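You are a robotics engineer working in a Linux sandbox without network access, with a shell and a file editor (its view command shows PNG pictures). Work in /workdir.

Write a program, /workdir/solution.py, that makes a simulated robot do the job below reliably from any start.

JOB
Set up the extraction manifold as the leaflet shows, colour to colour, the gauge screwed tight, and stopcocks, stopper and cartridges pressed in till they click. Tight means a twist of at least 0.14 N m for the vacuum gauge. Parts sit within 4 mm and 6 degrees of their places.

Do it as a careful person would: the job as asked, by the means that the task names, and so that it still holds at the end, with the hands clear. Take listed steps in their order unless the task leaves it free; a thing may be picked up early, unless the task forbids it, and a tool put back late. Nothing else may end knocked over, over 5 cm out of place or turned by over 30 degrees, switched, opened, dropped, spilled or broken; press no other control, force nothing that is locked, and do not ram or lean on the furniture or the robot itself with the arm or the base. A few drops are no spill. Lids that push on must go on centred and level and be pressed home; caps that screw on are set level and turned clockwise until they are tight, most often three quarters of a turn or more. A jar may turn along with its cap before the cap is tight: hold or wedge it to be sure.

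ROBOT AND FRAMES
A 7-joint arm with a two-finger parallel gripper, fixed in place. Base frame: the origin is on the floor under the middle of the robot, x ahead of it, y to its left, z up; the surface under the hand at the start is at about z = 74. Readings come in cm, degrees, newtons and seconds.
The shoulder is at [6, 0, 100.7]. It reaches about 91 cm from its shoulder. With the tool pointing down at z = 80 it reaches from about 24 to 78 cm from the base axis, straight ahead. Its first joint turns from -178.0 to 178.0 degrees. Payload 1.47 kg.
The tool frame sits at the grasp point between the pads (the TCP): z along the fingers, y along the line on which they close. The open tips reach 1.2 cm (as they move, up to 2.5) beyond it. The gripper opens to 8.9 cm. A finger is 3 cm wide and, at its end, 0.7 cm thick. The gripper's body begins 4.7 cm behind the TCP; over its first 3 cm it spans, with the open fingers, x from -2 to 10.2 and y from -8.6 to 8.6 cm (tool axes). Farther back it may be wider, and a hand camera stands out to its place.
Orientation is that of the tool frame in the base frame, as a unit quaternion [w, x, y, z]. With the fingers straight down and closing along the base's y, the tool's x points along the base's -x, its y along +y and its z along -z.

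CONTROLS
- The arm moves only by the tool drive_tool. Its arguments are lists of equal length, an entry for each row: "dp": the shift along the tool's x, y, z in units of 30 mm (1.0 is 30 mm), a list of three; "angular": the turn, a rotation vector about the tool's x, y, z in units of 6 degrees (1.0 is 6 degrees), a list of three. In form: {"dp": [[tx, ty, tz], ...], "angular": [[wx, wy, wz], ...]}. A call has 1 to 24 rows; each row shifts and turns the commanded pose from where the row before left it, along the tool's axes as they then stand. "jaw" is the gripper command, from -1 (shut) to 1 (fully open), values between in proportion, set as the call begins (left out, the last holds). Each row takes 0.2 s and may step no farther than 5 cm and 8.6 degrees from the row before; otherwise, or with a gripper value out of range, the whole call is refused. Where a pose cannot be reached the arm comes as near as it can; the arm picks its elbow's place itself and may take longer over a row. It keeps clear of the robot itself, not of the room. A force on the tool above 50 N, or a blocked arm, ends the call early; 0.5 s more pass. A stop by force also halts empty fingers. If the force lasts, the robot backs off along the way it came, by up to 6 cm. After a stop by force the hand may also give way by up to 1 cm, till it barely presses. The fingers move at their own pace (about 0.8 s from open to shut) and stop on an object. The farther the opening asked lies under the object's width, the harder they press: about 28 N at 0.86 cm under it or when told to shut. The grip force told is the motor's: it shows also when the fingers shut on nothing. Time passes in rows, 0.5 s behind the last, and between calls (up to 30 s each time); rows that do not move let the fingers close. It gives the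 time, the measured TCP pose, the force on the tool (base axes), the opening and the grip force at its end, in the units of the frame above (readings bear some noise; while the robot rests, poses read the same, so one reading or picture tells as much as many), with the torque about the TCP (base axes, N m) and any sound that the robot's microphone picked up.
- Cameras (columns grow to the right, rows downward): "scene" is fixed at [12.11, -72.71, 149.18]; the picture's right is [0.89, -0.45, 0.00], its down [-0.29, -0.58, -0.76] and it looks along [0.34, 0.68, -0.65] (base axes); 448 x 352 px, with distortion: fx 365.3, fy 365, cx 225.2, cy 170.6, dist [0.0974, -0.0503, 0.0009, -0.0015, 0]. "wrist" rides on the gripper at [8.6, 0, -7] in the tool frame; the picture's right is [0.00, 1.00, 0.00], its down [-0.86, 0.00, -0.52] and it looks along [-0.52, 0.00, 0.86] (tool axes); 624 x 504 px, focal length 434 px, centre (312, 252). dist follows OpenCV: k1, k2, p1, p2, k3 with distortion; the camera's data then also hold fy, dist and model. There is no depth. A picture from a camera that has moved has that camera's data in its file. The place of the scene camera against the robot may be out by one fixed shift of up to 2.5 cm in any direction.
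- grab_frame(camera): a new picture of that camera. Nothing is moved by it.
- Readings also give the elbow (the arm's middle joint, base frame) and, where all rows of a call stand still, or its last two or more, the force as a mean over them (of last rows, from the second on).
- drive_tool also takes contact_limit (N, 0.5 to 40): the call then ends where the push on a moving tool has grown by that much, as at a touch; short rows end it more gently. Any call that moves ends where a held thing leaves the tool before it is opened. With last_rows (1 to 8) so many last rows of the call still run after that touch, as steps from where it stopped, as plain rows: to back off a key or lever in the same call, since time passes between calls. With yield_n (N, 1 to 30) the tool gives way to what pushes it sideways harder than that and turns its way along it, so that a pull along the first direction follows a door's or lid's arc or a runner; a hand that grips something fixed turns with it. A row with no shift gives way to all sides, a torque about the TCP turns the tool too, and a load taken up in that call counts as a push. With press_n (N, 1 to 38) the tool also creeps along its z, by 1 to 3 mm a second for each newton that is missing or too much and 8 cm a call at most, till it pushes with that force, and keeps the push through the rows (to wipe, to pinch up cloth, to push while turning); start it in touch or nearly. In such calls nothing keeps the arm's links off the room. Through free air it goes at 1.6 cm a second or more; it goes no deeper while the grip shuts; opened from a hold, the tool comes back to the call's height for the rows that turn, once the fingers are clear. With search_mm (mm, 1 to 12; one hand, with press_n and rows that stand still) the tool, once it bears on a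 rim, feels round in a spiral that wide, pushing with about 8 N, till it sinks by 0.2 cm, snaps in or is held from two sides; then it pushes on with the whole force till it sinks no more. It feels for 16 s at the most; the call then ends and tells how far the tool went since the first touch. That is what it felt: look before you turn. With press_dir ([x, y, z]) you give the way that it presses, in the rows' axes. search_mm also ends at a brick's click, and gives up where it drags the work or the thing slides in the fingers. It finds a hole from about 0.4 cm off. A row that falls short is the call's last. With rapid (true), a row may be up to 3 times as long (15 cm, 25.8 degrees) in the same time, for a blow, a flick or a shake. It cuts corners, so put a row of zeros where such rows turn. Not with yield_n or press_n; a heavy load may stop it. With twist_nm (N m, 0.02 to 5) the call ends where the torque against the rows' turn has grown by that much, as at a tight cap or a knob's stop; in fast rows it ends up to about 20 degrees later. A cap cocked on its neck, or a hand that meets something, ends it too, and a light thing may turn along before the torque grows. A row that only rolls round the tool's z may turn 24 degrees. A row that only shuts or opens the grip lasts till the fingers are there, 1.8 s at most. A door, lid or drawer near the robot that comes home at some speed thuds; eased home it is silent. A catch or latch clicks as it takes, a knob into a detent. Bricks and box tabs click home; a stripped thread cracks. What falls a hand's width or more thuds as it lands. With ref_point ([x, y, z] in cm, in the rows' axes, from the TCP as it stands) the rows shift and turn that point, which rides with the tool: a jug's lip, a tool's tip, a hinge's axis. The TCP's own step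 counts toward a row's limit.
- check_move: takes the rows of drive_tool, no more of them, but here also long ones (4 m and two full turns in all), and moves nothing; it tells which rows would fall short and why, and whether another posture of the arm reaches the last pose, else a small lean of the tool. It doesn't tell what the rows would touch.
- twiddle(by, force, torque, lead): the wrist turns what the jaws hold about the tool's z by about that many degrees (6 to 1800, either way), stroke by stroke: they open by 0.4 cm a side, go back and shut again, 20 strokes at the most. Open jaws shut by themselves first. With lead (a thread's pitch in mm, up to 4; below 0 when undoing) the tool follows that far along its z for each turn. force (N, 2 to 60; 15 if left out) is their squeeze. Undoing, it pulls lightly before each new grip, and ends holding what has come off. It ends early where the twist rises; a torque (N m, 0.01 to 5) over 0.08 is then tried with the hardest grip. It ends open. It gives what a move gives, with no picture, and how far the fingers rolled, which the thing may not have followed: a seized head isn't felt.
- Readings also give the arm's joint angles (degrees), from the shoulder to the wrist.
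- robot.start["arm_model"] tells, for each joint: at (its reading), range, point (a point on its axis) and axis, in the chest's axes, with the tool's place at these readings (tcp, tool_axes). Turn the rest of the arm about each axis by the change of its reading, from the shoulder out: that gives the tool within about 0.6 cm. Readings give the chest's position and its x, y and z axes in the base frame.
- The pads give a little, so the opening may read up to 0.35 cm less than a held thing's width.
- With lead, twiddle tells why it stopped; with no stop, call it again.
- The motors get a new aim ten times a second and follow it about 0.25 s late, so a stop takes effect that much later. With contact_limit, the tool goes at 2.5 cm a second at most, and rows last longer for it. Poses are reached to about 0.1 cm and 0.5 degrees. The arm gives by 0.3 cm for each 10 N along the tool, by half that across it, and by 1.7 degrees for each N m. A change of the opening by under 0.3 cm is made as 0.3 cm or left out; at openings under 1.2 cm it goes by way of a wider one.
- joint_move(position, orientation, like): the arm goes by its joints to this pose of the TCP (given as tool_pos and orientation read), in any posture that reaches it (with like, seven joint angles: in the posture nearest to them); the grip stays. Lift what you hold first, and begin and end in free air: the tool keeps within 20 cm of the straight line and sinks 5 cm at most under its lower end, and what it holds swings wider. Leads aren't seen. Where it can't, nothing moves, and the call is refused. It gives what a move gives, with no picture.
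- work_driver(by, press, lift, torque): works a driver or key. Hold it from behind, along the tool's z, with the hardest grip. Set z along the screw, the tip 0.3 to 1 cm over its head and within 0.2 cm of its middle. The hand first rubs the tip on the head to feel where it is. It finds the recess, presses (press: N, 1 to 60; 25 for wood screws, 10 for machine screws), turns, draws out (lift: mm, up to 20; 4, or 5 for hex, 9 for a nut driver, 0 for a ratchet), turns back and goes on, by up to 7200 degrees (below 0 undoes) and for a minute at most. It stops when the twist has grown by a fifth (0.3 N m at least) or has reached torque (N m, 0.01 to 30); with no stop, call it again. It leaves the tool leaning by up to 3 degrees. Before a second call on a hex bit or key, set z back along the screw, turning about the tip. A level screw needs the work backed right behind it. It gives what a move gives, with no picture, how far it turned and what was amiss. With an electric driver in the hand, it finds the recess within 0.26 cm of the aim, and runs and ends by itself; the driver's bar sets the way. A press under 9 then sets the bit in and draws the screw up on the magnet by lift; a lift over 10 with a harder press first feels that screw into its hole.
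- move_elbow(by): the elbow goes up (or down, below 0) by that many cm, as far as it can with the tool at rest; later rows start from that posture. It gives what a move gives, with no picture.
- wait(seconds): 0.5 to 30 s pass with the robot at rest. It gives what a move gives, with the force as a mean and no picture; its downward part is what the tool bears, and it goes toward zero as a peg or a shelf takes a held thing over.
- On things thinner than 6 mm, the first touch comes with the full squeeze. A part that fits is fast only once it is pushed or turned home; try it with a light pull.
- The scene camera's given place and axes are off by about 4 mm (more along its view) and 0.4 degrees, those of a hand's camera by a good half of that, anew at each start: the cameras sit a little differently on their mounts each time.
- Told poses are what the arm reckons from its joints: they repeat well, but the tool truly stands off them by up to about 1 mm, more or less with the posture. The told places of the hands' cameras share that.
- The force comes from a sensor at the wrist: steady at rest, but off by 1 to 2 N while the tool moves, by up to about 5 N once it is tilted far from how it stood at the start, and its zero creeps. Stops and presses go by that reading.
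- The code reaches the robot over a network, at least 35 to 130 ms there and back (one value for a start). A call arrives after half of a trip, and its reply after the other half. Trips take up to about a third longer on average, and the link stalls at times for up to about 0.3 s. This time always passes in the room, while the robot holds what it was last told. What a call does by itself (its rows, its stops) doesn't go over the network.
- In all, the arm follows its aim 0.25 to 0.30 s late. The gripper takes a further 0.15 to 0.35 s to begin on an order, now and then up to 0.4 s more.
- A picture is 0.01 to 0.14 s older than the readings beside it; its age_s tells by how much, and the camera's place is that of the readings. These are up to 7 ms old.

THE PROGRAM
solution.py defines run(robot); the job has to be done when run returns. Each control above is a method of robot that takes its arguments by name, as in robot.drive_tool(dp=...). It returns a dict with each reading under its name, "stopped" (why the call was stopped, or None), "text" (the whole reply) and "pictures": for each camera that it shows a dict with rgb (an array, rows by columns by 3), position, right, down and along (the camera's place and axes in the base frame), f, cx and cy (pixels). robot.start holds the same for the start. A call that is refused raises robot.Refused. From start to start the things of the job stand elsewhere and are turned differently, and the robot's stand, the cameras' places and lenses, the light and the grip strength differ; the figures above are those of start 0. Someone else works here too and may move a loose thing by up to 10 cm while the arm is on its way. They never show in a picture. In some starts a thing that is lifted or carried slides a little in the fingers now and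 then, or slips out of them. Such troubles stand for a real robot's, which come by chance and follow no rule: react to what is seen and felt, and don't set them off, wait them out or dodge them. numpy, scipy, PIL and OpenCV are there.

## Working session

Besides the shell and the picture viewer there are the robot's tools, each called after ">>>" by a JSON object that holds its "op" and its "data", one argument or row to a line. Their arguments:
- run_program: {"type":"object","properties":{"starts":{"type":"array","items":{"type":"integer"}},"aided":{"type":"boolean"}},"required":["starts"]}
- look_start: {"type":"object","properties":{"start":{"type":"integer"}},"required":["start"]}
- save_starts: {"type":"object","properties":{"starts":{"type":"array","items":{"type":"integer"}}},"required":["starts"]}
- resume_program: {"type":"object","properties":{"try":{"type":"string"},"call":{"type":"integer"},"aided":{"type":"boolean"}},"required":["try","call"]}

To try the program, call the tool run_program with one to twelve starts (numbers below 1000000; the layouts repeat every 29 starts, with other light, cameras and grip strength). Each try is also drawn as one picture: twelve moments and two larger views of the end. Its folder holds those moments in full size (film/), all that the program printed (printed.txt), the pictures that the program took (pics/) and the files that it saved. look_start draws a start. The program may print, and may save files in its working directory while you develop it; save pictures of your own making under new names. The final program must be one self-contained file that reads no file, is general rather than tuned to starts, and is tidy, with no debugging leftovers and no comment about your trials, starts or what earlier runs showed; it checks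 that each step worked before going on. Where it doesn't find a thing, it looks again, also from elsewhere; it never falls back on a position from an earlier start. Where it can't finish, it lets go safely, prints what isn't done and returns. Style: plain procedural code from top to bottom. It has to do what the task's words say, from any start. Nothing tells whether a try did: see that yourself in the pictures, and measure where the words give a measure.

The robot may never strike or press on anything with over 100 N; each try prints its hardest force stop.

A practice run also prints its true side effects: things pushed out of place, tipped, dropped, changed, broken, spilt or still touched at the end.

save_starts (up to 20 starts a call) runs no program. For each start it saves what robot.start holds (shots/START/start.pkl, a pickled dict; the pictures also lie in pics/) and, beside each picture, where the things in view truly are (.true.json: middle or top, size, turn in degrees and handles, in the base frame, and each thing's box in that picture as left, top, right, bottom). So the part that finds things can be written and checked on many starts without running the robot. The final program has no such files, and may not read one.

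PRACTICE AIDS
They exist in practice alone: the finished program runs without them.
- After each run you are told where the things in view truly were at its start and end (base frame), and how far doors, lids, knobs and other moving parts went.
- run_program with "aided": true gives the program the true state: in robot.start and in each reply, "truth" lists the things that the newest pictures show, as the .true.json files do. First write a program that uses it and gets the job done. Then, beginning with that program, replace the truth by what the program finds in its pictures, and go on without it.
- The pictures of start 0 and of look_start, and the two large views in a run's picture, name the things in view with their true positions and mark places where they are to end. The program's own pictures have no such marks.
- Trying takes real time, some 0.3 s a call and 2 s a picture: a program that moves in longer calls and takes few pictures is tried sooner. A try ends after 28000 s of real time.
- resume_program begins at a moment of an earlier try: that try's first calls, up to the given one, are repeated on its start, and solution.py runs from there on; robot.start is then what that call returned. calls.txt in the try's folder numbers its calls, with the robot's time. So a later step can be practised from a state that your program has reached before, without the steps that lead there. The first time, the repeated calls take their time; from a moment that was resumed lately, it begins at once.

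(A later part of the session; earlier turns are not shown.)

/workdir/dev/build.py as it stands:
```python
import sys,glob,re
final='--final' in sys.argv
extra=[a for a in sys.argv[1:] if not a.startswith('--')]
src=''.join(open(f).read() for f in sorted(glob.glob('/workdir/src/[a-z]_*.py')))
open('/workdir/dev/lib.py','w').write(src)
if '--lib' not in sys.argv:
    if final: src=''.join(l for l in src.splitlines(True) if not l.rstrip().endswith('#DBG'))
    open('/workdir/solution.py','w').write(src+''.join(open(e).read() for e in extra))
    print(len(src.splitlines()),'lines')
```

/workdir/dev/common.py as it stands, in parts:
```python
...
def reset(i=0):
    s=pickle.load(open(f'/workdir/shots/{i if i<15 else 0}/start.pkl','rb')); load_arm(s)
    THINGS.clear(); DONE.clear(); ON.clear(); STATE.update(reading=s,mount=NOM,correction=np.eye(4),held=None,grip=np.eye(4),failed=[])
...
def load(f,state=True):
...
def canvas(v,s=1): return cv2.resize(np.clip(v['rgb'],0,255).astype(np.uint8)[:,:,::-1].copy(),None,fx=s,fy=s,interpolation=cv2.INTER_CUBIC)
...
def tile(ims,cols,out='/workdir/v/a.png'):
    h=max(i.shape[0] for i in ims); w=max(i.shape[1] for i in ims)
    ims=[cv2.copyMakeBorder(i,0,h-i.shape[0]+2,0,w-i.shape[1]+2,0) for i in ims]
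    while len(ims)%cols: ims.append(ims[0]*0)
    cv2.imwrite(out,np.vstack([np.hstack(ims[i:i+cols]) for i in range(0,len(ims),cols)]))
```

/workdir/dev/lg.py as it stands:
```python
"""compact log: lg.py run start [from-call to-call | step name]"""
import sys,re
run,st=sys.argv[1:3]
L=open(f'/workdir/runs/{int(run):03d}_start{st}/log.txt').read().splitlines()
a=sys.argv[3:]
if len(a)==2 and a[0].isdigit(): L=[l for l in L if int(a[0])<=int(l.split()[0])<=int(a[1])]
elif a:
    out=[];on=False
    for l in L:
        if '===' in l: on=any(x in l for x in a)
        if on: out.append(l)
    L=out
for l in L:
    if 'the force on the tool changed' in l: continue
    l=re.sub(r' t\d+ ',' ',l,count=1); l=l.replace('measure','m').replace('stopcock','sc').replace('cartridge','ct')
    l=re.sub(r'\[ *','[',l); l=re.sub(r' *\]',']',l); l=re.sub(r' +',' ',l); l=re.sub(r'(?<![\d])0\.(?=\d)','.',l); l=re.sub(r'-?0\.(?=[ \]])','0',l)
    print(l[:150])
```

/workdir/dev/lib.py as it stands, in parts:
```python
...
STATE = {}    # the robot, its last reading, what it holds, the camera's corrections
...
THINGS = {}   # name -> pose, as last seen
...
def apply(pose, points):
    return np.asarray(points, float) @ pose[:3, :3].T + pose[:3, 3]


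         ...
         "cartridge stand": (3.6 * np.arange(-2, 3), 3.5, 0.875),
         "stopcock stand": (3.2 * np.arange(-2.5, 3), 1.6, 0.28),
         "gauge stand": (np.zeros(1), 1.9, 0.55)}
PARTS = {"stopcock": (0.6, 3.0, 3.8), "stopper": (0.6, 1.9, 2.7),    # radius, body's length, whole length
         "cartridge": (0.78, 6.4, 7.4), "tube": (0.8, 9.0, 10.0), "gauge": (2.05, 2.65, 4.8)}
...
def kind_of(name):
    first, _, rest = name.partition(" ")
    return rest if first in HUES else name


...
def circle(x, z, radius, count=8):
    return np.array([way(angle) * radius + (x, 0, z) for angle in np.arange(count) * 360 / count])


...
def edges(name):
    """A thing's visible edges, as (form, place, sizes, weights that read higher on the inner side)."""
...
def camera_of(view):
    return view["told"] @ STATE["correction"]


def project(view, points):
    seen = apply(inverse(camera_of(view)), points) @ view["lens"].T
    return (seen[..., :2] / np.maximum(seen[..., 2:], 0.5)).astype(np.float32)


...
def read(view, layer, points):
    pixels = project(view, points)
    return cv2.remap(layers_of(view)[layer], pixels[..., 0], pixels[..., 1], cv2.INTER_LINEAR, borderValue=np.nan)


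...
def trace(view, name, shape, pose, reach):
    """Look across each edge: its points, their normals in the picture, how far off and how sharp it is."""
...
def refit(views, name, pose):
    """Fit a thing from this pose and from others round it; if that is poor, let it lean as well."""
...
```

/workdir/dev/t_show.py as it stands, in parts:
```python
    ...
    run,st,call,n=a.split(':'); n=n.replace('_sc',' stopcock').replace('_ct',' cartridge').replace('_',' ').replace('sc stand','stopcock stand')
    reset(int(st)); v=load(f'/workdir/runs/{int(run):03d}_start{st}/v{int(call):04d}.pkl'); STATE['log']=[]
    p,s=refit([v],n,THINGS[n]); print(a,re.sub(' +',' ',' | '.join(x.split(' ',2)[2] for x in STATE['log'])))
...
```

View /workdir/v/a.png

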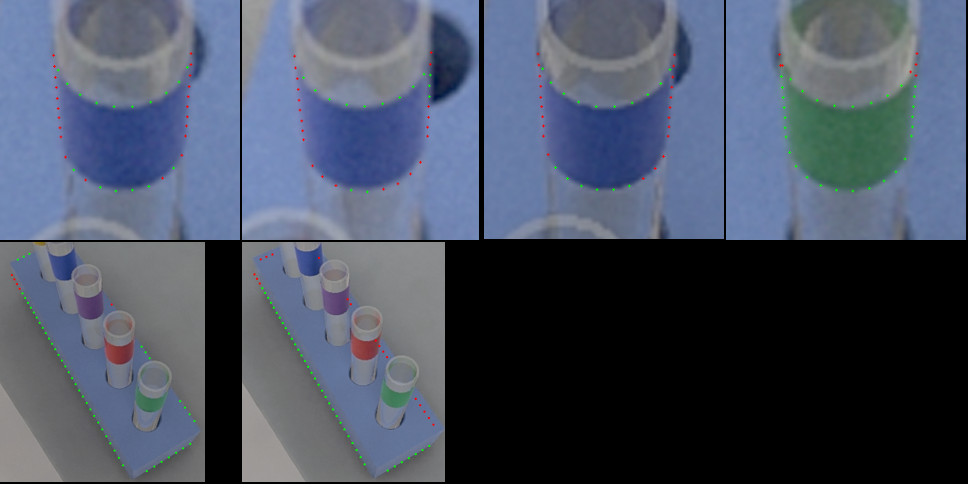

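```bash
cd /workdir; python dev/lg.py 17 0 "stopper" 2>/dev/null| head -32; echo; python dev/lg.py 17 6 "stopper" 2>/dev/null| head -44; echo; python dev/lg.py 17 9 "stopper" 2>/dev/null| head -30
```

```text
450 === stopper
455 m stopper .83 d[.23 -.11 -.01] r[.1 0 -.2] at [34.27 .73 74.59]
455 m stopper .28 d[-.03 -.39 0] r[1.3 -.2 9.5] at [29.89 .96 74.6]
455 m stopper .83 d[.12 -.07 -.01] r[.1 0 -.2] at [34.27 .73 74.59]
455 plan stopper -> None cost 11.7 ease 1 hold .2 w1.2 pitch 0 head 0 seat [41.4 21.8 74.6] 63
459 m stopper .70 d[-.02 .02 -.01] r[-.1 0 -.1] at [34.26 .76 74.59]
462 gap 1.25 for 1.2
473 m stopper .67 d[.02 .16 -.02] r[-.6 0 -.8] at [41.25 21.89 74.58]
473 plan stopper -> lid cost 1.5 ease 1 hold .6 w1.2 pitch 60 head 0 seat [8.5 0 6.9] 165
480 m stopper .83 d[.03 .01 0] r[-.4 0 .4] at [41.25 21.92 74.6]
482 touch .02
484 gap 1.2 for 1.2
487 refused a move was refused: it found no way there; nothing moved
488 drive_tool: stopped in row 3: the held thing left the tool; the commande heard thud, thud F[1.5, .1, .5] at [46.91, 19.49, 101.24]
488 TROUBLE stopper: the stopper slipped out of the fingers
493 m stopper .00 d[0 0 0] r[0 0 0] at [47.56 20.06 74.6]
493 m blue ct 1.00 d[.33 .11 .01] r[-4.8 0 -5.2] at [48.75 11.69 75.06]
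493 searching stopper None
499 m stopper .38 d[.11 .06 0] r[-.1 0 -14.1] at [42.92 7.92 74.6]
499 m green ct 1.00 d[-.44 0 .02] r[4.7 0 .8] at [45.84 7.85 75.07]
502 m stopper .35 d[-.3 -.44 0] r[.2 0 11.3] at [50.83 1.22 74.6]
502 m stopper .28 d[-.01 -.04 0] r[.7 .1 -21.6] at [55.64 8.69 88.61]
505 m stopper .56 d[1.06 .15 0] r[.8 0 8.6] at [51.34 .82 74.6]
505 m stopper .31 d[-.71 -.22 0] r[.4 0 7.2] at [56.62 11.35 88.61]
505 m purple ct .95 d[.16 -.31 0] r[-.5 0 -.7] at [52.11 -3.97 75.05]
505 TROUBLE stopper: there is no way to take the stopper
508 m stopper .30 d[.08 -.3 0] r[-.5 0 5.] at [51.19 -7.75 74.6]
508 m stopper .38 d[.07 .35 0] r[.5 0 5.1] at [43.26 -7.02 74.6]
508 m stopper .18 d[-.18 .08 0] r[.1 0 15.4] at [51.29 .63 74.6]
508 m purple ct .96 d[-.03 0 .01] r[-.3 0 -.2] at [52.11 -4. 75.06]
508 searching stopper None
514 m stopper .25 d[0 -.42 0] r[.5 -.1 9.2] at [42.88 7.38 74.6]

370 === stopper
377 m stopper .83 d[-.23 .19 0] r[1. 0 -2.6] at [45.14 57.04 74.6]
377 m stopper .59 d[.34 .16 0] r[-.4 0 4.3] at [44.18 55.41 74.6]
377 plan stopper -> None cost 15.7 ease 1 hold 4.2 w2.7 pitch 0 head 90 seat [11.8 48.7 74.6] 83
382 m stopper .87 d[0 -.02 .01] r[-.1 0 -.4] at [45.12 57.06 74.61]
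387 gap 2.66 for 2.7
398 m stopper .83 d[.02 .24 0] r[0 0 -.2] at [11.6 48.7 74.6]
398 plan stopper -> lid cost .9 ease 1 hold .0 w1.2 pitch 60 head 0 seat [8.5 0 6.9] 165
403 m stopper .85 d[.02 .03 -.01] r[0 0 0] at [11.57 48.72 74.59]
405 touch .01
408 gap 1.19 for 1.2
418 leaning .47
418 m stopper .75 d[.52 -.01 -.26] r[1.6 7.8 .2] at [37. 42.74 92.91]
418 m lid .50 d[0 -.03 .05] r[-.2 0 .2] at [31.54 49.02 84.]
423 hop (0, 0) h.62 off [-.35 -.47]
424 press 7 F[.9, -.8, 6.6] at [37.15 42.56 91.52]
427 leaning .52
427 m stopper .68 d[.31 0 -.06] r[.8 -5.3 -1.2] at [36.79 42.33 91.87]
432 hop (0, 0) h-.34 off [-.06 .04]
433 press 12 F[1.7, .5, 11.7] at [37.48 43.03 90.59]
434 press 18 F[1.7, .0, 17.5] at [37.48 43.04 90.59]
435 press 24 F[2.0, -.2, 24.9] at [37.52 43.07 90.54]
436 press 2 F[1.2, .6, 3.2] at [37.52 43.07 90.53]
440 m stopper .18 d[-.3 -.11 .01] r[0 0 0] at [37.21 42.88 90.91]
446 m stopper .39 d[.11 .16 .01] r[0 0 0] at [37.62 43.16 90.91]
446 m stopper .39 d[.11 .16 .01] r[0 0 0] at [37.62 43.16 90.91]
450 m lid .95 d[-.04 -.01 .05] r[0 0 -.4] at [31.5 49.01 84.]
453 m stopper .18 d[.14 .3 0] r[0 0 0] at [37.58 43.22 90.9]
453 m stopper .17 d[.06 .1 0] r[0 0 0] at [37.58 43.22 90.9]
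453 m stopper .18 d[.14 .3 0] r[0 0 0] at [37.58 43.22 90.9]
453 searching stopper None
459 m stopper .18 d[-.17 .24 0] r[-.1 0 -4.2] at [52.15 22.96 74.6]
459 m sc stand .96 d[.01 -.01 0] r[0 0 0] at [51.56 19.38 74.]
462 m stopper .22 d[-.37 .24 0] r[.6 0 -4.9] at [56.19 19.1 74.6]
462 m sc stand .95 d[0 -.01 -.03] r[0 0 0] at [51.56 19.37 73.97]
465 m stopper .20 d[.72 .45 0] r[0 0 1.8] at [61.45 18.45 74.6]
465 m stopper .14 d[.09 .02 0] r[.1 0 3.3] at [59.66 16.27 74.6]
465 m sc stand 1.00 d[-.01 .02 -.01] r[0 0 0] at [51.55 19.39 73.99]
465 m yellow ct .99 d[.07 -.05 0] r[-.1 0 -.1] at [62.38 15.25 75.05]
470 m stopper .41 d[.26 -.09 0] r[.4 0 -12.8] at [-3.32 59.75 78.5]
470 m stopper .32 d[.02 .56 0] r[-3.4 -.4 -16.7] at [-4.54 61.2 78.5]
470 m stopper .29 d[.25 -.5 0] r[-.6 .1 8.3] at [-.96 57.38 78.5]
470 m stopper .26 d[-.54 .18 0] r[-1.5 0 -8.7] at [2.46 53.59 78.5]
470 m tube stand 1.00 d[0 -.01 -.11] r[0 0 -.1] at [-1.71 57.86 73.89]

344 === stopper
349 m stopper .82 d[-.04 .04 -.01] r[-1.9 0 3.2] at [56.72 -15.53 74.59]
349 m stopper .57 d[-.04 -.06 0] r[.7 .1 -9.9] at [51.83 -21.49 74.6]
349 m stopper .81 d[.24 -.07 -.01] r[-1.7 0 2.8] at [56.71 -15.53 74.59]
349 plan stopper -> None cost 21.0 ease 1 hold 8.6 w2.7 pitch -10 head -90 seat [35. -34.9 74.6] 41
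355 m stopper .81 d[.01 .04 -.02] r[-.2 0 .2] at [56.69 -15.5 74.58]
359 gap 2.69 for 2.7
368 m stopper .83 d[-.02 -.09 -.01] r[.2 0 -.2] at [35.03 -34.97 74.59]
368 plan stopper -> lid cost 2.5 ease 1 hold 1.7 w1.2 pitch 60 head 0 seat [8.5 0 6.9] 165
373 m stopper .81 d[-.01 -.07 -.02] r[-.3 0 .5] at [35.07 -35.03 74.58]
375 touch .00
378 gap 1.19 for 1.2
381 joint_move: the held thing left the tool; the commanded pose is now the heard None F[2.2, .2, .3] at [45.72, -22.48, 87.19]
381 TROUBLE stopper: the stopper slipped out of the fingers
385 m stopper .57 d[.17 .45 0] r[.1 0 -.8] at [53.25 -22.75 74.6]
385 m stopper .31 d[.45 -.18 0] r[.2 0 1.5] at [49.61 -28.49 74.6]
385 m stopper .34 d[.19 -.23 0] r[0 0 -.3] at [48.71 -17.09 76.15]
385 m stopper .34 d[.01 .21 0] r[0 0 1.3] at [46.81 -17.1 76.16]
385 m stopper .03 d[-.47 .18 0] r[.1 0 3.2] at [44.91 -22.84 76.15]
385 m ct stand 1.00 d[.19 .34 .01] r[0 0 -.8] at [57.3 -28.5 74.01]
385 m red ct .10 d[0 .04 0] r[.7 0 4.] at [51.65 -17.16 75.05]
385 m red ct .86 d[-.1 .46 0] r[-3. 0 -3.5] at [49.9 -17.14 75.05]
385 m blue ct 1.00 d[.04 -.04 0] r[.1 0 0] at [49.94 -31.12 75.05]
385 TROUBLE stopper: there is no way to take the stopper
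388 m stopper .52 d[.37 -.73 0] r[-16.9 2.1 31.9] at [52.85 -24.66 74.6]
388 m stopper .37 d[-.38 -.05 0] r[-.5 0 -4.4] at [48.64 -32.28 74.6]
388 m stopper .40 d[-.01 -.08 0] r[0 0 -.6] at [50.24 -18.29 74.6]
388 m stopper .64 d[-.01 -.03 -.01] r[-.1 0 .3] at [53.23 -22.73 74.59]
388 m ct stand .87 d[.18 .02 -.02] r[.1 0 1.3] at [57.48 -28.49 73.98]
388 m red ct 1.00 d[-.01 0 .01] r[-.1 0 0] at [49.9 -17.13 75.06]
```

```bash
cd /workdir; cat > dev/held.py <<'EOF'
"""held.py run starts: first held measure after each grasp"""
import sys,re,glob
run=int(sys.argv[1])
for st in sys.argv[2:]:
    L=open(f'/workdir/runs/{run:03d}_start{st}/log.txt').read().splitlines(); out=[]; name=None; armed=False
    for l in L:
        p=l.split()
        if p[2]=='plan': name=l.split('plan ')[1].split(' ->')[0]; to=l.split('-> ')[1].split(' cost')[0]
        if p[2]=='gap': armed=to!='None'; t0=int(p[1][1:])
        short=''.join(w[0] for w in (name or '').split()).replace('ys','ys')
        if 'slipped' in l: out.append(f'**SLIP {short} +{int(p[1][1:])-t0}s**'); armed=False
        m=re.search(r'measure (.*?) (\d\.\d\d) d\[(.*?)\] r\[(.*?)\]',l)
        if armed and m and m[1]==name:
            d=[float(x) for x in m[3].split()]; r=[float(x) for x in m[4].split()]
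            out.append(f"{short}{'>s' if 'stand' in to else ''}:{d[2]:+.1f}"+(f"/a{d[0]:+.1f}" if abs(d[0])>.15 else '')+(f"/p{r[1]:+.0f}" if abs(r[1])>3 else '')); armed=False
    print(st,' '.join(out))
EOF
python dev/held.py 17 0 1 2 3 4 5 6 7 8 9 10 12; python dev/held.py 15 0 9; python dev/lg.py 17 12 rack;  sed -n '378,383p' runs/017_start9/calls.txt | cut -c1-250; ls runs/017_start9
```

```text
0 g:+0.2/p-3 r:+0.0 rt:+0.3 yt:-1.1 gt:+0.2 bt:+0.8/a-0.4 pt:+0.0 l:+0.3/a-0.2 **SLIP s +6s**
1 g>s:-0.1 g:-0.0 r:+0.0 rt:-0.1 yt:+0.0 gt:-0.0
2 g:+0.1/p-4 r:+0.0 rt:+0.0 yt:-0.1 gt:+0.0 bt:+0.1
3 g:-0.0 r:+0.0 rt:+0.0 yt:+0.0 gt:+0.0
4 g:-0.0 r:-0.0 rt:+0.0 yt:+0.0 gt:+0.0 bt:+0.1 pt:+0.0 l:-0.1/a-0.2 s:-0.1 rs>s:-0.1 rs:-0.0 ys>s:-0.1 ys:-0.0 gs>s:+0.0 gs:+0.0 bs>s:+0.0 bs:-0.0 ps>s:-0.0 ps:+0.1 rc:+0.0 rc:-0.0
5 g:-0.1 r:-0.0 rt:+0.0 yt:+0.0 gt:+0.0
6 g>s:-0.1 g:-0.0 r:-0.0 rt:+0.0 yt:+0.0 gt:-0.0 bt:+0.1 pt:+0.1 l:-0.0 s:-0.3/a+0.5/p+8
7 g:-0.1 r:+0.8 rt:+0.0 yt:+0.0 gt:-0.0 bt:+0.1 pt:+0.0 l:-0.1 s:-0.1 rs>s:-0.1 rs:-0.1 ys>s:+0.1 ys:+0.0 ys:-0.0 ys:-0.1 ys:+0.0 **SLIP ys +19s** ys>s:-0.0 ys:-0.1
8 g:+0.0 r:-0.0 rt:+0.0 yt:+0.0 gt:+0.0 bt:+0.1 pt:+0.0 l:+0.0 s:-0.0 rs>s:-0.4 rs:-0.1 ys>s:-0.0 ys:-0.2/a+0.3 gs>s:-0.0 gs:-0.1 bs>s:-0.0 bs:-0.0 ps>s:-0.0 ps:-0.0 rc:+0.0 rc:+0.0 rc:+0.0 rc:+0.0 rc:+0.0 rc:+0.0
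9 g:-0.0 r:+0.0 rt:+0.0 yt:+0.0 gt:+0.1 bt:+0.1 pt:+0.0 l:+0.6/a-0.2 **SLIP s +5s**
10 g:+0.0 r:-0.0 rt:+0.0 yt:+0.0 gt:+0.1
12 g:-0.0 **SLIP r +4s** r:-0.0 rt:+0.1 yt:-0.0 gt:+0.0
0 g:-0.6 r:+0.7 rt:+0.1 yt:+0.0 gt:+0.1 bt:+0.1 pt:+0.0 l:-0.1/a-0.2 l:+0.5 s:-0.1 rs>s:-0.0/a-0.2/p-3 rs>s:-0.0 rs:-0.1 ys>s:-0.0 ys:-0.1 gs>s:-0.0 gs:-0.0 bs>s:-0.0 bs:-0.0 ps>s:-0.1 ps:-0.0 rc:-0.0 rc:-0.0 rc:+0.1 yc:+0.0 yc:+0.0 yc:-0.0 yc:+0.1 yc:-0.0 yc:+0.1
9 g:-0.0 r:+1.2 r:+0.7 rt:+0.0 yt:+0.0 gt:+0.0 bt:+0.0 pt:+0.0 l:+0.4/a-0.2/p-3 s:+0.0 rs>s:-0.5 rs:-0.2 ys>s:-0.1 ys:-0.1 gs>s:+0.1 gs:+0.0 bs>s:-0.2 bs:-0.0 ps>s:-0.1 ps:+0.2 **SLIP ps +14s**
85 === rack
89 m tank .80 d[-.05 .02 0] r[0 .3 -.1] at [34.84 45.62 74.]
89 m tank .80 d[-.02 -.02 0] r[0 .3 -.1] at [34.84 45.62 74.]
89 m green sc .85 d[-.03 .03 0] r[-2.4 0 -.1] at [39.11 50.38 74.6]
92 m rack 1.00 d[.05 0 -.12] r[-.1 -.1 -.5] at [8.98 62.59 73.88]
92 m rack 1.00 d[.13 .18 -.12] r[-.1 -.1 .1] at [8.98 62.59 73.88]
92 m lid .83 d[-.02 .25 -.01] r[0 0 .2] at [21.48 77.78 73.99]
92 plan rack -> tank cost 1.5 ease 1 hold 1.3 w1.2 pitch 0 head 90 seat [0 0 .8] 0
97 m rack 1.00 d[.02 -.03 -.14] r[-.1 .1 0] at [9. 62.56 73.86]
102 gap 1.2 for 1.2
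104 drive_tool: stopped in row 4: the held thing left the tool; the commande heard None F[.3, -.2, .2] at [9.06, 62.56, 90.73]
104 TROUBLE rack: the rack slipped out of the fingers
109 m tank .77 d[-.06 .01 0] r[0 .3 0] at [34.86 45.62 74.]
109 m tank .78 d[.02 -.01 0] r[0 .3 0] at [34.86 45.62 74.]
109 m green sc .84 d[-.01 -.03 -.01] r[1.1 0 .1] at [39.12 50.36 74.59]
112 m rack 1.00 d[.09 -.06 -.12] r[-.1 -.1 -.4] at [9.24 62.11 73.88]
112 m rack 1.00 d[.16 -.38 -.12] r[-.1 -.1 -.1] at [9.24 62.11 73.88]
112 plan rack -> tank cost 1.5 ease 1 hold 1.3 w1.2 pitch 0 head 90 seat [0 0 .8] 0
117 m rack 1.00 d[-.01 0 -.13] r[-.1 .1 0] at [9.23 62.11 73.87]
122 gap 1.2 for 1.2
128 m gauge .88 d[.07 .01 .02] r[0 0 0] at [47.06 33.43 85.6]
132 m rack 1.00 d[-.08 .02 0] r[.1 -.8 .2] at [34.93 45.41 88.3]
138 hop (0, 0) h-.12 off [0 -.01]
142 m rack 1.00 d[.08 .03 -.13] r[0 .1 .3] at [34.94 45.65 74.67]
142 seated rack [.03 .08 -.13] [.1 -.1 .3]
378 699.5 s drive_tool
379 700.5 s drive_tool
380 702.4 s drive_tool
381 704.6 s joint_move
382 707.5 s joint_move
383 709.3 s drive_tool
calls.txt
film
film.png
log.txt
pics
printed.txt
solution.py
v0003.pkl
v0006.pkl
v0009.pkl
v0012.pkl
v0015.pkl
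v0018.pkl
v0021.pkl
v0024.pkl
v0027.pkl
v0030.pkl
v0033.pkl
v0036.pkl
v0039.pkl
v0042.pkl
v0045.pkl
v0048.pkl
v0051.pkl
v0054.pkl
v0057.pkl
v0060.pkl
v0063.pkl
v0067.pkl
v0077.pkl
v0080.pkl
v0089.pkl
v0093.pkl
v0096.pkl
v0101.pkl
v0112.pkl
v0116.pkl
v0126.pkl
v0131.pkl
v0134.pkl
v0138.pkl
v0144.pkl
v0156.pkl
v0159.pkl
v0168.pkl
v0174.pkl
v0179.pkl
v0188.pkl
v0191.pkl
v0201.pkl
v0207.pkl
v0212.pkl
v0224.pkl
v0229.pkl
v0238.pkl
v0245.pkl
v0251.pkl
v0263.pkl
v0266.pkl
v0273.pkl
v0280.pkl
v0285.pkl
v0296.pkl
v0299.pkl
v0308.pkl
v0313.pkl
v0316.pkl
v0320.pkl
v0330.pkl
v0334.pkl
v0344.pkl
v0349.pkl
v0355.pkl
v0368.pkl
v0373.pkl
v0385.pkl
v0388.pkl
v0390.pkl
v0392.pkl
v0394.pkl
v0397.pkl
v0402.pkl
```

```bash
cd /workdir; python dev/lg.py 17 4 "red cartridge" 2>/dev/null| grep -v "press 7" | cut -c1-110 | head -64; echo; python dev/lg.py 17 7 "yellow stopcock" 2>/dev/null| cut -c1-130 | head -42
```

```text
794 === red ct
798 m red ct .97 d[-.08 .38 .03] r[-6.3 0 -1.3] at [68.89 -9.67 75.08]
798 m red ct .97 d[-.06 .27 .03] r[-6. 0 -1.2] at [68.89 -9.67 75.08]
798 m purple ct .95 d[-.13 -.34 .02] r[12.1 0 3.4] at [65.36 -11.25 75.07]
798 plan red ct -> red sc cost 6.1 ease 1 hold 5.5 w1.6 pitch 45 head 0 seat [0 0 6.6] -15
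803 m red ct .97 d[.01 -.05 .06] r[.6 -.1 .1] at [68.84 -9.69 75.11]
805 touch .02
809 gap 1.55 for 1.56
817 m red ct .64 d[-.02 0 .03] r[.5 .3 .1] at [51.91 20.9 101.06]
817 m lid .65 d[-.03 -.1 .15] r[-.1 -.1 -.2] at [51.91 12.34 84.]
817 m red sc .63 d[.12 .07 .06] r[0 -.1 -3.5] at [51.95 20.92 92.05]
819 hop (0, 0) h.85 off [-.01 -.04]
824 m red ct .61 d[-.03 .01 -.01] r[-.1 1.2 0] at [51.97 20.91 99.69]
828 hop (0, 0) h.65 off [.04 .06]
832 m red ct .60 d[0 .01 0] r[-.1 .8 0] at [52.01 20.95 99.68]
836 hop (1, 0) h.85 off [.05 .14]
841 m red ct .62 d[0 0 -.01] r[0 .1 0] at [52.01 21.04 99.67]
845 hop (-1, 0) h.77 off [-.05 -.15]
849 m red ct .61 d[.01 0 .02] r[0 -1.1 0] at [51.86 20.77 99.75]
853 hop (-1, 0) h.84 off [-.01 -.04]
858 m red ct .60 d[0 .01 -.01] r[-.2 1.4 -.2] at [51.91 20.85 99.68]
862 hop (-1, 0) h.80 off [-.15 -.18]
866 m red ct .64 d[.02 0 .02] r[0 -.8 0] at [51.8 20.73 99.69]
868 hop (0, 1) h.87 off [-.01 .03]
873 m red ct .59 d[-.01 0 -.03] r[0 2.2 0] at [51.8 20.97 99.68]
877 hop (0, 1) h.77 off [-.25 .01]
881 m red ct .66 d[.02 0 .04] r[-.1 -2. .2] at [51.7 20.95 99.69]
885 hop (0, 1) h.79 off [-.07 0]
890 m red ct .65 d[0 -.02 -.01] r[.5 1.5 .5] at [51.8 21.02 99.67]
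892 hop (0, 1) h.75 off [-.12 .12]
897 m red ct .60 d[.02 -.01 .03] r[.3 -.3 -.1] at [51.89 20.98 99.82]
900 hop (0, -1) h.75 off [.09 -.03]
905 m red ct .61 d[.02 -.01 .01] r[-.2 .1 0] at [52.02 20.89 99.83]
908 hop (2, 0) h.82 off [.16 .31]
912 m red ct .60 d[.01 .01 0] r[-.2 .2 -.1] at [52.06 21.21 99.71]
914 hop (-2, 0) h.82 off [-.14 -.34]
918 m red ct .62 d[-.01 .02 -.05] r[0 3. -.1] at [51.86 20.64 99.59]
918 TROUBLE red ct: the red ct would not go into the red sc
926 m red ct 1.00 d[-.17 -.09 .04] r[1.9 0 .5] at [68.75 -9.52 75.09]
930 m red ct 1.00 d[-.08 .32 .03] r[-3.5 0 -.8] at [68.78 -9.51 75.08]
930 m red ct 1.00 d[-.01 .04 .03] r[-.4 0 -.1] at [68.78 -9.51 75.08]
930 m purple ct .95 d[.02 .01 .03] r[.4 -.1 0] at [65.33 -11.25 75.08]
930 plan red ct -> red sc cost 6.3 ease 1 hold 5.7 w1.6 pitch 45 head 0 seat [0 0 6.6] -15
935 m red ct 1.00 d[0 -.04 .05] r[.6 -.1 .1] at [68.75 -9.51 75.1]
941 gap 1.43 for 1.56
949 m red ct .63 d[-.02 0 -.03] r[.7 .4 .2] at [51.93 20.95 100.91]
949 m lid .63 d[.01 -.09 .12] r[-.2 0 -.1] at [51.91 12.25 83.96]
949 m red sc .68 d[0 .04 .08] r[0 -.1 -1.1] at [51.97 20.88 92.03]
953 hop (0, 0) h.67 off [.02 .06]
957 m red ct .61 d[-.02 .01 -.02] r[0 1.3 0] at [51.91 20.93 99.69]
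961 hop (0, 0) h.81 off [-.04 -.06]
965 m red ct .64 d[-.02 .01 -.01] r[-.2 .4 -.1] at [52.04 20.86 99.61]
968 hop (1, 0) h.75 off [.07 .17]
973 m red ct .62 d[0 .01 0] r[-.2 .6 -.1] at [52. 21.02 99.68]
977 hop (-1, 0) h.80 off [.03 -.08]
981 m red ct .62 d[0 .02 -.02] r[-.1 1.1 -.1] at [51.9 20.79 99.61]
985 hop (0, 1) h.79 off [-.16 .01]
989 m red ct .66 d[.02 0 .04] r[-.2 -2.8 .4] at [51.8 20.95 99.7]
993 hop (0, 1) h.82 off [-.25 .12]
997 m red ct .62 d[-.01 .02 -.01] r[-.2 .9 -.1] at [51.81 20.94 99.66]
1001 hop (0, -1) h.74 off [.09 .08]
1006 m red ct .65 d[-.01 .01 0] r[-.1 .6 -.1] at [52.11 20.98 99.68]
1010 hop (2, 0) h.88 off [.08 .19]
1015 m red ct .64 d[0 .01 0] r[-.1 -.1 0] at [52.1 21.1 99.66]

493 === yellow sc
498 m yellow sc .62 d[.44 -.27 0] r[-13.8 -3.1 11.7] at [50.93 -19.85 74.6]
498 m yellow sc .62 d[.74 -.41 0] r[-13.8 -4.7 18.2] at [50.93 -19.85 74.6]
498 m ct stand .95 d[.59 .2 .01] r[0 0 2.1] at [57.4 -23.58 74.01]
498 m sc stand .97 d[-.01 0 .01] r[0 0 -.2] at [47.41 -23.07 74.01]
498 plan yellow sc -> None cost 25.1 ease 1 hold 11.5 w4.1 pitch 0 head 45 seat [62.2 27.7 74.6] -65
503 m yellow sc .62 d[-.03 -.04 .01] r[40.2 .3 .7] at [50.89 -19.86 74.61]
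508 gap 3.08 for 4.136574669941303
509 TROUBLE yellow sc: there is no room for the hand
518 m yellow sc .60 d[.28 -.15 -.02] r[1.4 0 0] at [65.58 -20.43 74.58]
522 m yellow sc .89 d[-.14 -.16 0] r[155.1 5.6 .7] at [66.09 -23.44 74.6]
522 m yellow sc .59 d[.03 .01 -.01] r[-38.9 .3 -.4] at [65.59 -20.46 74.59]
522 plan yellow sc -> None cost 14.6 ease 1 hold 1.0 w2.1 pitch 0 head 180 seat [65.2 27.7 74.6] -67
526 m yellow sc .78 d[.03 -.01 -.01] r[3.5 0 .2] at [66.1 -23.42 74.59]
530 gap 2.05 for 2.0500000000000003
541 m yellow sc .78 d[.09 .03 .06] r[-63. -1.6 2.3] at [65.31 27.67 74.66]
541 plan yellow sc -> sc stand cost 6.1 ease 1 hold 1.5 w1.2 pitch 60 head 0 seat [-1.6 0 4.6] 60
547 m yellow sc .83 d[-.07 .05 .04] r[-3. 0 -.2] at [65.33 27.76 74.64]
553 gap 1.24 for 1.2
562 m yellow sc .52 d[-.05 .01 .07] r[-1.5 1.6 -5.9] at [47.45 -21.53 80.99]
562 m sc stand .95 d[.02 0 .02] r[-.1 -.1 .4] at [47.42 -23.07 74.02]
565 hop (0, 0) h.06 off [-.03 -.04]
569 m yellow sc .74 d[-.06 -.05 .04] r[.1 .1 -19.4] at [47.32 -21.51 78.63]
569 seated yellow sc [-.03 -.07 .04] [.1 .2 -19.4]
569 plan yellow sc -> lid cost 4.4 ease 1 hold 3.2 w1.2 pitch 0 head -90 seat [-5.5 0 8.] -90
573 m yellow sc .78 d[-.01 0 .03] r[0 .1 3.4] at [47.31 -21.51 78.63]
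578 gap 1.24 for 1.2
587 m yellow sc .48 d[.03 -.03 0] r[.4 -.2 -7.6] at [51.93 17.87 94.35]
587 handle [4. 5.]
587 TROUBLE yellow sc: the handle of the yellow sc is not on the side where it was seen
595 m yellow sc .52 d[.02 0 .14] r[.1 0 -17.5] at [47.16 -15.12 81.06]
595 m sc stand .94 d[-.03 .01 -.05] r[-.2 0 -.1] at [47.4 -23.06 73.95]
599 hop (0, 0) h.06 off [.09 .06]
603 m yellow sc .85 d[.03 .04 .04] r[-.1 -.1 .4] at [47.22 -15.02 78.57]
603 seated yellow sc [.05 -.01 .06] [0 -.1 .4]
607 m yellow sc .77 d[.1 .01 .02] r[0 .1 3.5] at [47.32 -15.01 78.55]
607 m sc stand .98 d[-.02 -.03 .01] r[0 0 -.2] at [47.38 -23.1 74.01]
607 plan yellow sc -> lid cost 3.5 ease 1 hold 2.3 w1.2 pitch 0 head -90 seat [-5.5 0 8.] -90
611 m yellow sc .82 d[-.06 .04 .03] r[-.1 0 -2.9] at [47.28 -15.01 78.61]
614 gap 1.24 for 1.2
623 m yellow sc .53 d[.02 -.01 -.02] r[.3 -.1 -1.9] at [51.97 17.78 94.3]
623 handle [-70 -70]
```

```bash
cd /workdir/dev; cat > t_two.py <<'EOF'
"""t_two.py half scale run:start:call:name,name ... overlay of model edges as stored (refit if name ends with !), crop round first name's tip"""
from common import *
ims=[]; half=int(sys.argv[1]); S=float(sys.argv[2])
def nm(n): return n.replace('sc_stand','stopcock stand').replace('_sc',' stopcock').replace('_ct',' cartridge').replace('_',' ')
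for a in sys.argv[3:]:
    run,st,call,ns=a.split(':'); ns=[nm(n) for n in ns.split(',')]
    reset(int(st)); v=load(f'/workdir/runs/{int(run):03d}_start{st}/v{int(call):04d}.pkl'); STATE['log']=[]
    im=(255*(canvas(v,S)/255.)**.7).astype(np.uint8); c=None
    for n,col in zip(ns,((0,255,0),(255,255,0),(255,0,255))):
        quiet=n.endswith('-'); n=n.rstrip('-')
        if n.endswith('!'): n=n[:-1]; THINGS[n]=refit([v],n,THINGS[n])[0]
        if c is None: c=project(v,apply(THINGS[n],(0,0,-PARTS[kind_of(n)][2]*.8 if kind_of(n) in PARTS else 0)))
        if quiet: continue
        pts=trace(v,n,edges(n),THINGS[n],3)[0]
        for q in (project(v,pts)+.5)*S: cv2.circle(im,(int(q[0]),int(q[1])),1,col,-1)
    ims.append(cv2.getRectSubPix(im,(int(2*half*S),int(2*half*S)),(float(c[0]*S),float(c[1]*S))))
    print(a,'tool z',v['tool'][:3,2].round(2),'cam',camera_of(v)[:3,3].round(1))
tile(ims,max(1,int(1010//(2*half*S))))
EOF
ls ../runs/017_start4/v08[1-3]*; python t_two.py 60 2.7 17:4:814:red_sc,lid 17:4:817:red_ct!,red_sc 17:4:824:red_ct,red_sc 17:4:912:red_ct- 17:4:918:red_ct-  17:6:418:stopper,lid; grep -h " handle " ../runs/017_start*/log.txt | cut -d' ' -f3- | tr '\n' ' '
```

```text
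../runs/017_start4/v0814.pkl
../runs/017_start4/v0817.pkl
../runs/017_start4/v0824.pkl
../runs/017_start4/v0832.pkl
17:4:814:red_sc,lid tool z [-0.24 -0.63 -0.74] cam [ 56.8  33.1 101.6]
17:4:817:red_ct!,red_sc tool z [-0.25 -0.63 -0.73] cam [56.9 33.2 98.4]
17:4:824:red_ct,red_sc tool z [-0.3  -0.61 -0.73] cam [57.8 32.9 97. ]
17:4:912:red_ct- tool z [-0.31 -0.65 -0.7 ] cam [57.9 33.1 96.3]
17:4:918:red_ct- tool z [-0.31 -0.65 -0.69] cam [57.7 32.5 96.1]
17:6:418:stopper,lid tool z [-0.43 -0.25 -0.87] cam [49.2 50.  96.2]
handle [154.  -1.] handle [129. -25.] handle [241.  86.] handle [180.  32.] handle [236.  80.] handle [176.  36.] handle [4. 5.] TROUBLE yellow stopcock: the handle of the yellow stopcock is not on the side where it was seen handle [-70. -70.] TROUBLE yellow stopcock: the handle of the yellow stopcock is not on the side where it was seen handle [-60. -60.] TROUBLE yellow stopcock: the handle of the yellow stopcock is not on the side where it was seen handle [-60. -60.] TROUBLE yellow stopcock: the handle of the yellow stopcock is not on the side where it was seen handle [-71. -71.] TROUBLE yellow stopcock: the handle of the yellow stopcock is not on the side where it was seen handle [141. -21.] handle [113. -66.] handle [257. 109.] handle [211.  43.] handle [26. 26.] 
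```

View /workdir/v/a.png

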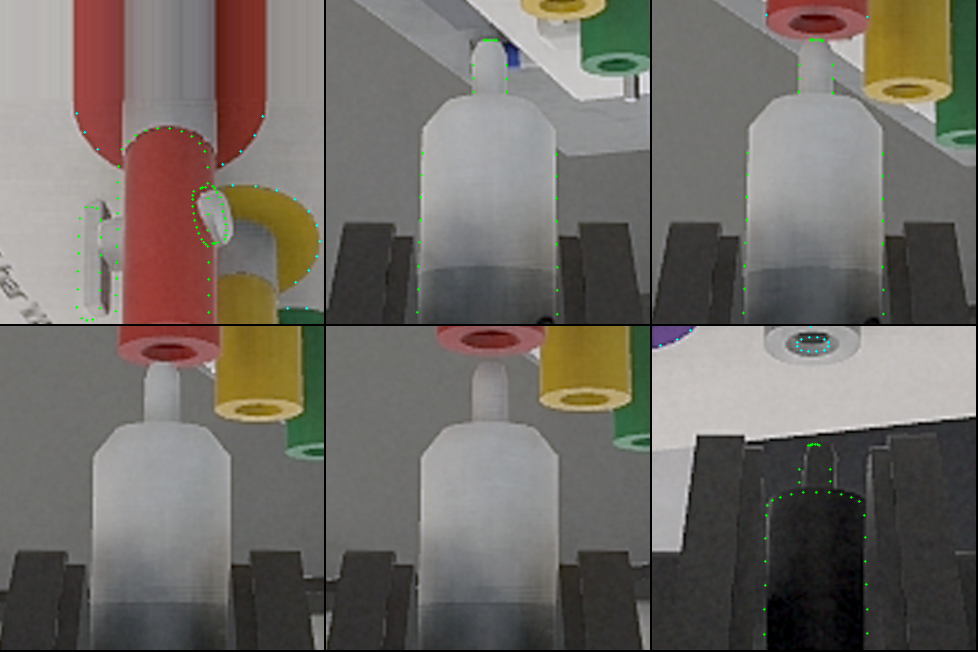

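```bash
cd /workdir; python dev/lg.py 17 4 "red cartridge" 2>/dev/null| grep  "press 7\|hop" | cut -c1-110 | head -60 | sed 's/^[0-9]* //' | tr '\n' ';' | sed 's/;hop/\nhop/g; s/press 7 //g'; python dev/lg.py 17 4 "red cartridge" | tail -12;  python dev/lg.py 17 8 "red cartridge" | head -30;  python dev/lg.py 17 8 "stopper" | head
```

```text
hop (0, 0) h.85 off [-.01 -.04];F[-.2, .6, 6.2] at [51.95 20.91 99.26];F[.0, .7, 6.3] at [51.94 20.92 99.24]
hop (0, 0) h.65 off [.04 .06];F[-.5, .6, 8.1] at [51.99 20.96 99.21]
hop (1, 0) h.85 off [.05 .14];F[-.3, .9, 7.9] at [52.02 21.06 99.21];F[.0, .8, 6.3] at [52.03 21.06 99.2]
hop (-1, 0) h.77 off [-.05 -.15];F[-.4, .5, 6.9] at [51.87 20.76 99.43]
hop (-1, 0) h.84 off [-.01 -.04];F[-.2, .6, 6.8] at [51.9 20.86 99.26];F[.1, .6, 6.4] at [51.9 20.86 99.25]
hop (-1, 0) h.80 off [-.15 -.18];F[-.2, .5, 6.5] at [51.81 20.77 99.45]
hop (0, 1) h.87 off [-.01 .03];F[1.3, -1.0, 6.7] at [51.9 20.98 99.26];F[1.3, -1.0, 6.3] at [51.9 20.98 99.26]
hop (0, 1) h.77 off [-.25 .01];F[-.1, .5, 6.5] at [51.74 20.99 99.42]
hop (0, 1) h.79 off [-.07 0];F[1.5, -1.0, 6.3] at [51.86 21.02 99.27];F[1.3, -.8, 6.6] at [51.87 21.02 99.24]
hop (0, 1) h.75 off [-.12 .12];F[.8, .9, 7.3] at [51.91 20.98 99.22];F[.9, .8, 7.3] at [51.91 20.97 99.22]
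hop (0, -1) h.75 off [.09 -.03];F[.2, .8, 6.6] at [52.01 20.94 99.23];F[.4, .8, 6.5] at [52.01 20.94 99.21]
hop (2, 0) h.82 off [.16 .31];F[.4, .5, 7.1] at [52.06 21.24 99.48]
hop (-2, 0) h.82 off [-.14 -.34];F[.1, .5, 8.4] at [51.79 20.64 99.46]
hop (0, 0) h.67 off [.02 .06];F[.5, .9, 5.5] at [51.99 20.97 99.24]
hop (0, 0) h.81 off [-.04 -.06];F[.1, .4, 5.9] at [52.01 20.85 99.44]
hop (1, 0) h.75 off [.07 .17];F[1.9, 2.0, 5.5] at [52.01 21.1 99.19];F[.5, 1.0, 8.2] at [52.03 21.12 99.18]
hop (-1, 0) h.80 off [.03 -.08];F[1.2, 1.4, 7.5] at [51.95 20.86 99.43]
hop (0, 1) h.79 off [-.16 .01];F[.4, .8, 6.6] at [51.82 20.97 99.42]
hop (0, 1) h.82 off [-.25 .12];F[-.4, .5, 8.0] at [51.7 21.03 99.46]
hop (0, -1) h.74 off [.09 .08];F[-.4, 1.5, 6.4] at [52.08 20.99 99.25];F[-.5, 1.7, 6.4] at [52.08 20.99 99.22]
hop (2, 0) h.88 off [.08 .19];F[.4, .1, 6.5] at [52.12 21.1 99.24];F[.1, .4, 6.4] at [52.13 21.1 99.22]
hop (-2, 0) h.80 off [-.18 -.32];F[.4, .2, 6.5] at [51.8 20.56 99.43]
hop (-2, 0) h.91 off [-.06 -.27];F[-.5, 2.0, 7.3] at [51.9 20.68 99.26];F[.4, 2.6, 7.6] at [51.87 20.66 99.24]
hop (-2, 0) h.81 off [-.16 -.26];F[.2, .3, 6.4] at [51.81 20.65 99.45]
hop (-2, 0) h.78 off [-.08 -.27];1060 m red ct .97 d[0 .11 .05] r[-4.6 -.1 -.6] at [41.49 -8.15 75.1]
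1065 m red ct 1.00 d[.33 -.11 .03] r[1.6 0 .3] at [41.48 -8.15 75.08]
1065 m red ct 1.00 d[-.01 .01 .03] r[-.4 0 -.1] at [41.48 -8.15 75.08]
1065 m green ct .99 d[.25 -.17 -.02] r[.5 0 1.] at [33.22 -11.44 75.03]
1065 plan red ct -> None cost 15.6 ease 1 hold 2.7 w1.6 pitch -20 head 180 seat [38.3 22.8 75.1] 3
1070 m red ct .87 d[-.04 .06 .04] r[-1.6 -.1 -.1] at [41.42 -8.1 75.09]
1073 gap 1.52 for 1.5600000000000005
1075 TROUBLE red ct: there is no clear way for the arm
1075 TROUBLE red ct: there is no clear way for the arm
1075 TROUBLE red ct: there is no clear way for the arm
1075 TROUBLE red ct: there is no clear way for the arm
1075 TROUBLE red ct: there is no clear way for the arm
860 === red ct
864 m red ct .93 d[.3 -.33 .01] r[9.3 0 3.4] at [34.48 13.64 75.06]
864 m red ct .93 d[.08 -.72 .01] r[-2.2 -.3 -1.4] at [34.47 13.64 75.06]
864 plan red ct -> None cost 11.3 ease 1 hold .2 w1.6 pitch 0 head 0 seat [35.3 25.5 75.1] 8
868 m red ct .72 d[.22 -.01 -.03] r[.1 0 .2] at [34.6 13.81 75.02]
873 gap 1.52 for 1.56
882 m red ct .85 d[-.18 .07 0] r[.7 0 .2] at [35.15 25.52 75.05]
882 plan red ct -> red sc cost 1.4 ease 1 hold .6 w1.6 pitch 60 head 0 seat [0 0 6.6] 15
888 m red ct .99 d[-.03 -.03 .03] r[1.3 -.1 .1] at [35.13 25.48 75.08]
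888 TROUBLE red ct: there is no room for the hand
892 m red ct 1.00 d[.3 .08 0] r[.4 0 .2] at [35.12 25.5 75.05]
892 m red ct 1.00 d[-.01 .02 0] r[-.2 0 -.1] at [35.12 25.5 75.05]
892 plan red ct -> red sc cost 3.0 ease 1 hold 2.2 w1.6 pitch 52 head 0 seat [0 0 6.6] 15
896 m red ct .97 d[.03 -.03 .02] r[.1 0 0] at [35.15 25.47 75.07]
898 touch -.03
901 gap 1.44 for 1.56
903 TROUBLE red ct: there is no clear way for the arm
909 m red ct .97 d[.01 .13 .02] r[.5 0 .1] at [35.34 25.6 75.07]
913 m red ct 1.00 d[.3 .04 .01] r[.5 0 .2] at [35.31 25.64 75.06]
913 m red ct 1.00 d[-.02 .05 .01] r[-.2 0 -.1] at [35.31 25.64 75.06]
913 plan red ct -> red sc cost 3.0 ease 1 hold 2.2 w1.6 pitch 52 head 0 seat [0 0 6.6] 15
917 m red ct 1.00 d[.03 -.04 .02] r[.4 0 .1] at [35.35 25.6 75.07]
919 touch -.04
923 gap 1.44 for 1.56
925 TROUBLE red ct: there is no clear way for the arm
931 m red ct .97 d[.01 -.03 .03] r[3.4 -.1 .4] at [35.36 25.44 75.08]
936 m red ct .99 d[.29 .12 0] r[-.7 0 -.4] at [35.35 25.47 75.05]
936 m red ct .99 d[-.01 .04 0] r[-.1 0 -.1] at [35.35 25.47 75.05]
936 plan red ct -> red sc cost 2.9 ease 1 hold 2.2 w1.6 pitch 52 head 0 seat [0 0 6.6] 15
940 m red ct 1.00 d[.02 -.04 .03] r[.5 0 .1] at [35.38 25.44 75.08]
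340 === stopper
346 m stopper .87 d[-.05 -.24 -.01] r[-2.2 0 3.6] at [42.35 22.49 74.59]
346 m stopper .40 d[.15 .14 0] r[.1 0 4.6] at [35.74 15.4 74.6]
346 m stopper .83 d[-.56 .55 -.01] r[3.7 0 -6.8] at [42.36 22.5 74.59]
346 m gauge stand 1.00 d[.56 -.46 .01] r[0 0 0] at [46.26 18.05 74.01]
346 plan stopper -> None cost 12.3 ease 1 hold .9 w1.2 pitch 0 head 0 seat [27. 36.7 74.6] 91
350 m stopper .71 d[-.01 -.02 -.01] r[0 0 0] at [42.38 22.49 74.59]
354 gap 1.23 for 1.2
364 leaning .31
364 m stopper .89 d[-.18 -.48 -.27] r[4. -1.3 .1] at [27.51 36.48 74.33]
```

```bash
cd /workdir; python - <<'EOF'
import re,numpy as np
L=open('runs/015_start0/log.txt').read().splitlines()
cur=[];out=[]
for l in L:
    if int(l.split()[0])<1190: continue
    if ' plan ' in l and cur: out.append(cur); cur=[]
    m=re.search(r'press (\d+) F\[(.*?)\] at \[(.*?)\]',l)
    if m: cur.append([float(m[1])]+[float(x) for x in m[2].split(',')]+[float(x) for x in m[3].split()])
out.append(cur)
for c in out:
    c=np.array(c); top=np.percentile(c[:,6],75); o=c[0,4:6]
    print(f'{top:.2f}',' '.join(f'({r[4]-o[0]:+.2f},{r[5]-o[1]:+.2f}):{top-r[6]:.2f}[{r[1]:.0f},{r[2]:.0f},{r[3]:.0f}]' for r in c if top-r[6]>.07))
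EOF
grep -h "hop" runs/017_start{4,7,8}/log.txt | grep -v "h0\.[6-9]" | awk '{print $6}' | tr '\n' ' '; python dev/lg.py 17 4 stopper "red stopcock" | grep "hop\|press"
```

```text
99.51 (+0.00,+0.00):0.19[0,0,5] (+0.08,+0.16):0.18[-2,-1,5] (+0.11,+0.10):0.15[-0,1,4] (+0.03,+0.25):0.16[1,-1,4] (+0.01,+0.21):0.15[2,-1,4]
99.49 (+0.00,+0.00):0.16[2,-2,5] (+0.04,-0.09):0.19[-1,-0,5] (-0.10,+0.02):0.17[1,-2,4] (-0.14,-0.14):0.15[1,1,4] (-0.23,-0.08):0.13[2,0,4] (-0.05,-0.15):0.16[-1,0,4]
99.38 (+0.23,-0.06):0.17[3,-1,4] (+0.19,-0.14):0.18[-1,-1,4] (-0.29,+0.00):0.20[-1,-2,6] (+0.00,-0.10):0.33[-0,1,4] (+0.01,-0.11):0.62[-2,-0,11] (+0.01,-0.11):1.00[-2,-1,18] (-0.01,-0.08):0.99[0,2,1]
99.53 (+0.00,+0.00):0.15[1,-2,3] (+0.03,-0.08):0.15[-1,-0,4] (+0.08,+0.05):0.19[-1,-2,5] (+0.12,+0.01):0.17[-2,0,4] (-0.05,+0.08):0.18[2,-2,3] (+0.09,+0.17):0.15[-2,-2,3]
99.40 (-0.12,+0.16):0.18[2,-2,4] (+0.05,+0.16):0.18[-1,-1,3]
99.48 (+0.00,+0.00):0.18[1,-2,4] (+0.05,-0.06):0.19[0,-1,5] (+0.09,+0.00):0.14[-0,-2,3] (-0.05,-0.02):0.16[2,-2,4] (-0.12,+0.14):0.17[0,-4,4]
99.44 (+0.00,+0.00):0.15[0,-3,3] (-0.02,-0.10):0.14[-1,-2,5] (+0.03,-0.04):0.14[1,-3,4] (+0.02,-0.20):0.17[0,-1,5] (+0.11,-0.06):0.16[-1,-2,4]
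99.48 (+0.00,+0.00):0.15[0,-2,5] (-0.04,-0.09):0.13[2,-0,3] (+0.03,-0.03):0.12[-1,-2,4] (+0.08,-0.16):0.14[-0,-2,3] (-0.09,-0.14):0.16[1,-1,4]
99.45 (+0.00,+0.00):0.15[2,-2,4] (+0.01,-0.05):0.17[0,-2,5] (-0.02,+0.11):0.11[2,-3,3] (+0.13,+0.09):0.13[-0,-2,4] (-0.04,+0.05):0.15[2,-0,4] (+0.12,+0.03):0.15[-0,-1,4] (-0.10,+0.15):0.16[2,-3,4]
h-0.12 h11.60 h-0.07 h-0.09 h-0.02 h0.01 h4.59 h2.83 h0.02 h0.17 h0.03 h0.15 h0.05 h0.12 h0.02 h0.06 h0.07 h0.16 h-0.09 h11.96 h0.04 h-0.01 h1.30 h0.05 h0.02 h0.55 h0.04 h0.08 h0.06 h0.06 h0.04 h-0.03 h0.08 h-0.00 h-0.02 h-0.08 h0.04 h0.01 h0.03 h0.04 h-0.01 h0.02 h0.42 h0.05 h0.10 h0.03 h0.49 h0.02 h0.59 h0.07 h0.06 h0.01 h0.12 403 hop (0, 0) h.67 off [.02 -.05]
404 press 7 F[-2.3, .2, 7.5] at [52.01 4. 91.03]
405 press 12 F[-2.2, 1.0, 10.9] at [52.03 4. 91.03]
406 press 18 F[-1.2, 1.0, 16.2] at [52.03 4.01 91.02]
407 press 24 F[-1.1, .6, 23.1] at [52. 4.07 90.87]
408 press 2 F[-.9, 1.0, 2.6] at [51.79 4.03 90.88]
460 hop (0, 0) h.02 off [.05 .03]
486 hop (0, 0) h.17 off [-.01 -.02]
487 press 7 F[-1.7, .2, 7.5] at [52.05 21.01 92.17]
488 press 12 F[-1.2, -.3, 11.4] at [52.08 21.05 92.14]
489 press 18 F[-2.2, -.5, 18.3] at [52.07 21.02 92.04]
490 press 2 F[2.0, 2.4, 2.1] at [51.94 20.99 92.04]
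```

```bash
cd /workdir/dev; python - <<'EOF'
from common import *
ims=[]
for run,call,n in (('017_start4',814,'red stopcock'),('017_start4',912,'yellow stopcock'),('017_start4',912,'red stopcock')):
    reset(4); v=load(f'/workdir/runs/{run}/v{call:04d}.pkl'); c=project(v,THINGS[n][:3,3]); im=(255*(canvas(v,6)/255.)**.6).astype(np.uint8)
    ims.append(cv2.getRectSubPix(im,(320,320),(float(c[0]*6),float(c[1]*6))))
for l in open('/workdir/runs/017_start4/log.txt'):
    if 'handle' in l:
        v=load(f'/workdir/runs/017_start4/v{int(l.split()[0]):04d}.pkl'); n=STATE['held']; c=project(v,THINGS[n][:3,3]); im=(255*(canvas(v,4)/255.)**.4).astype(np.uint8)
        ims.append(cv2.getRectSubPix(im,(320,320),(float(c[0]*4),float(c[1]*4))))
tile(ims[:6],3)
EOF
```

```text
(no output)
```

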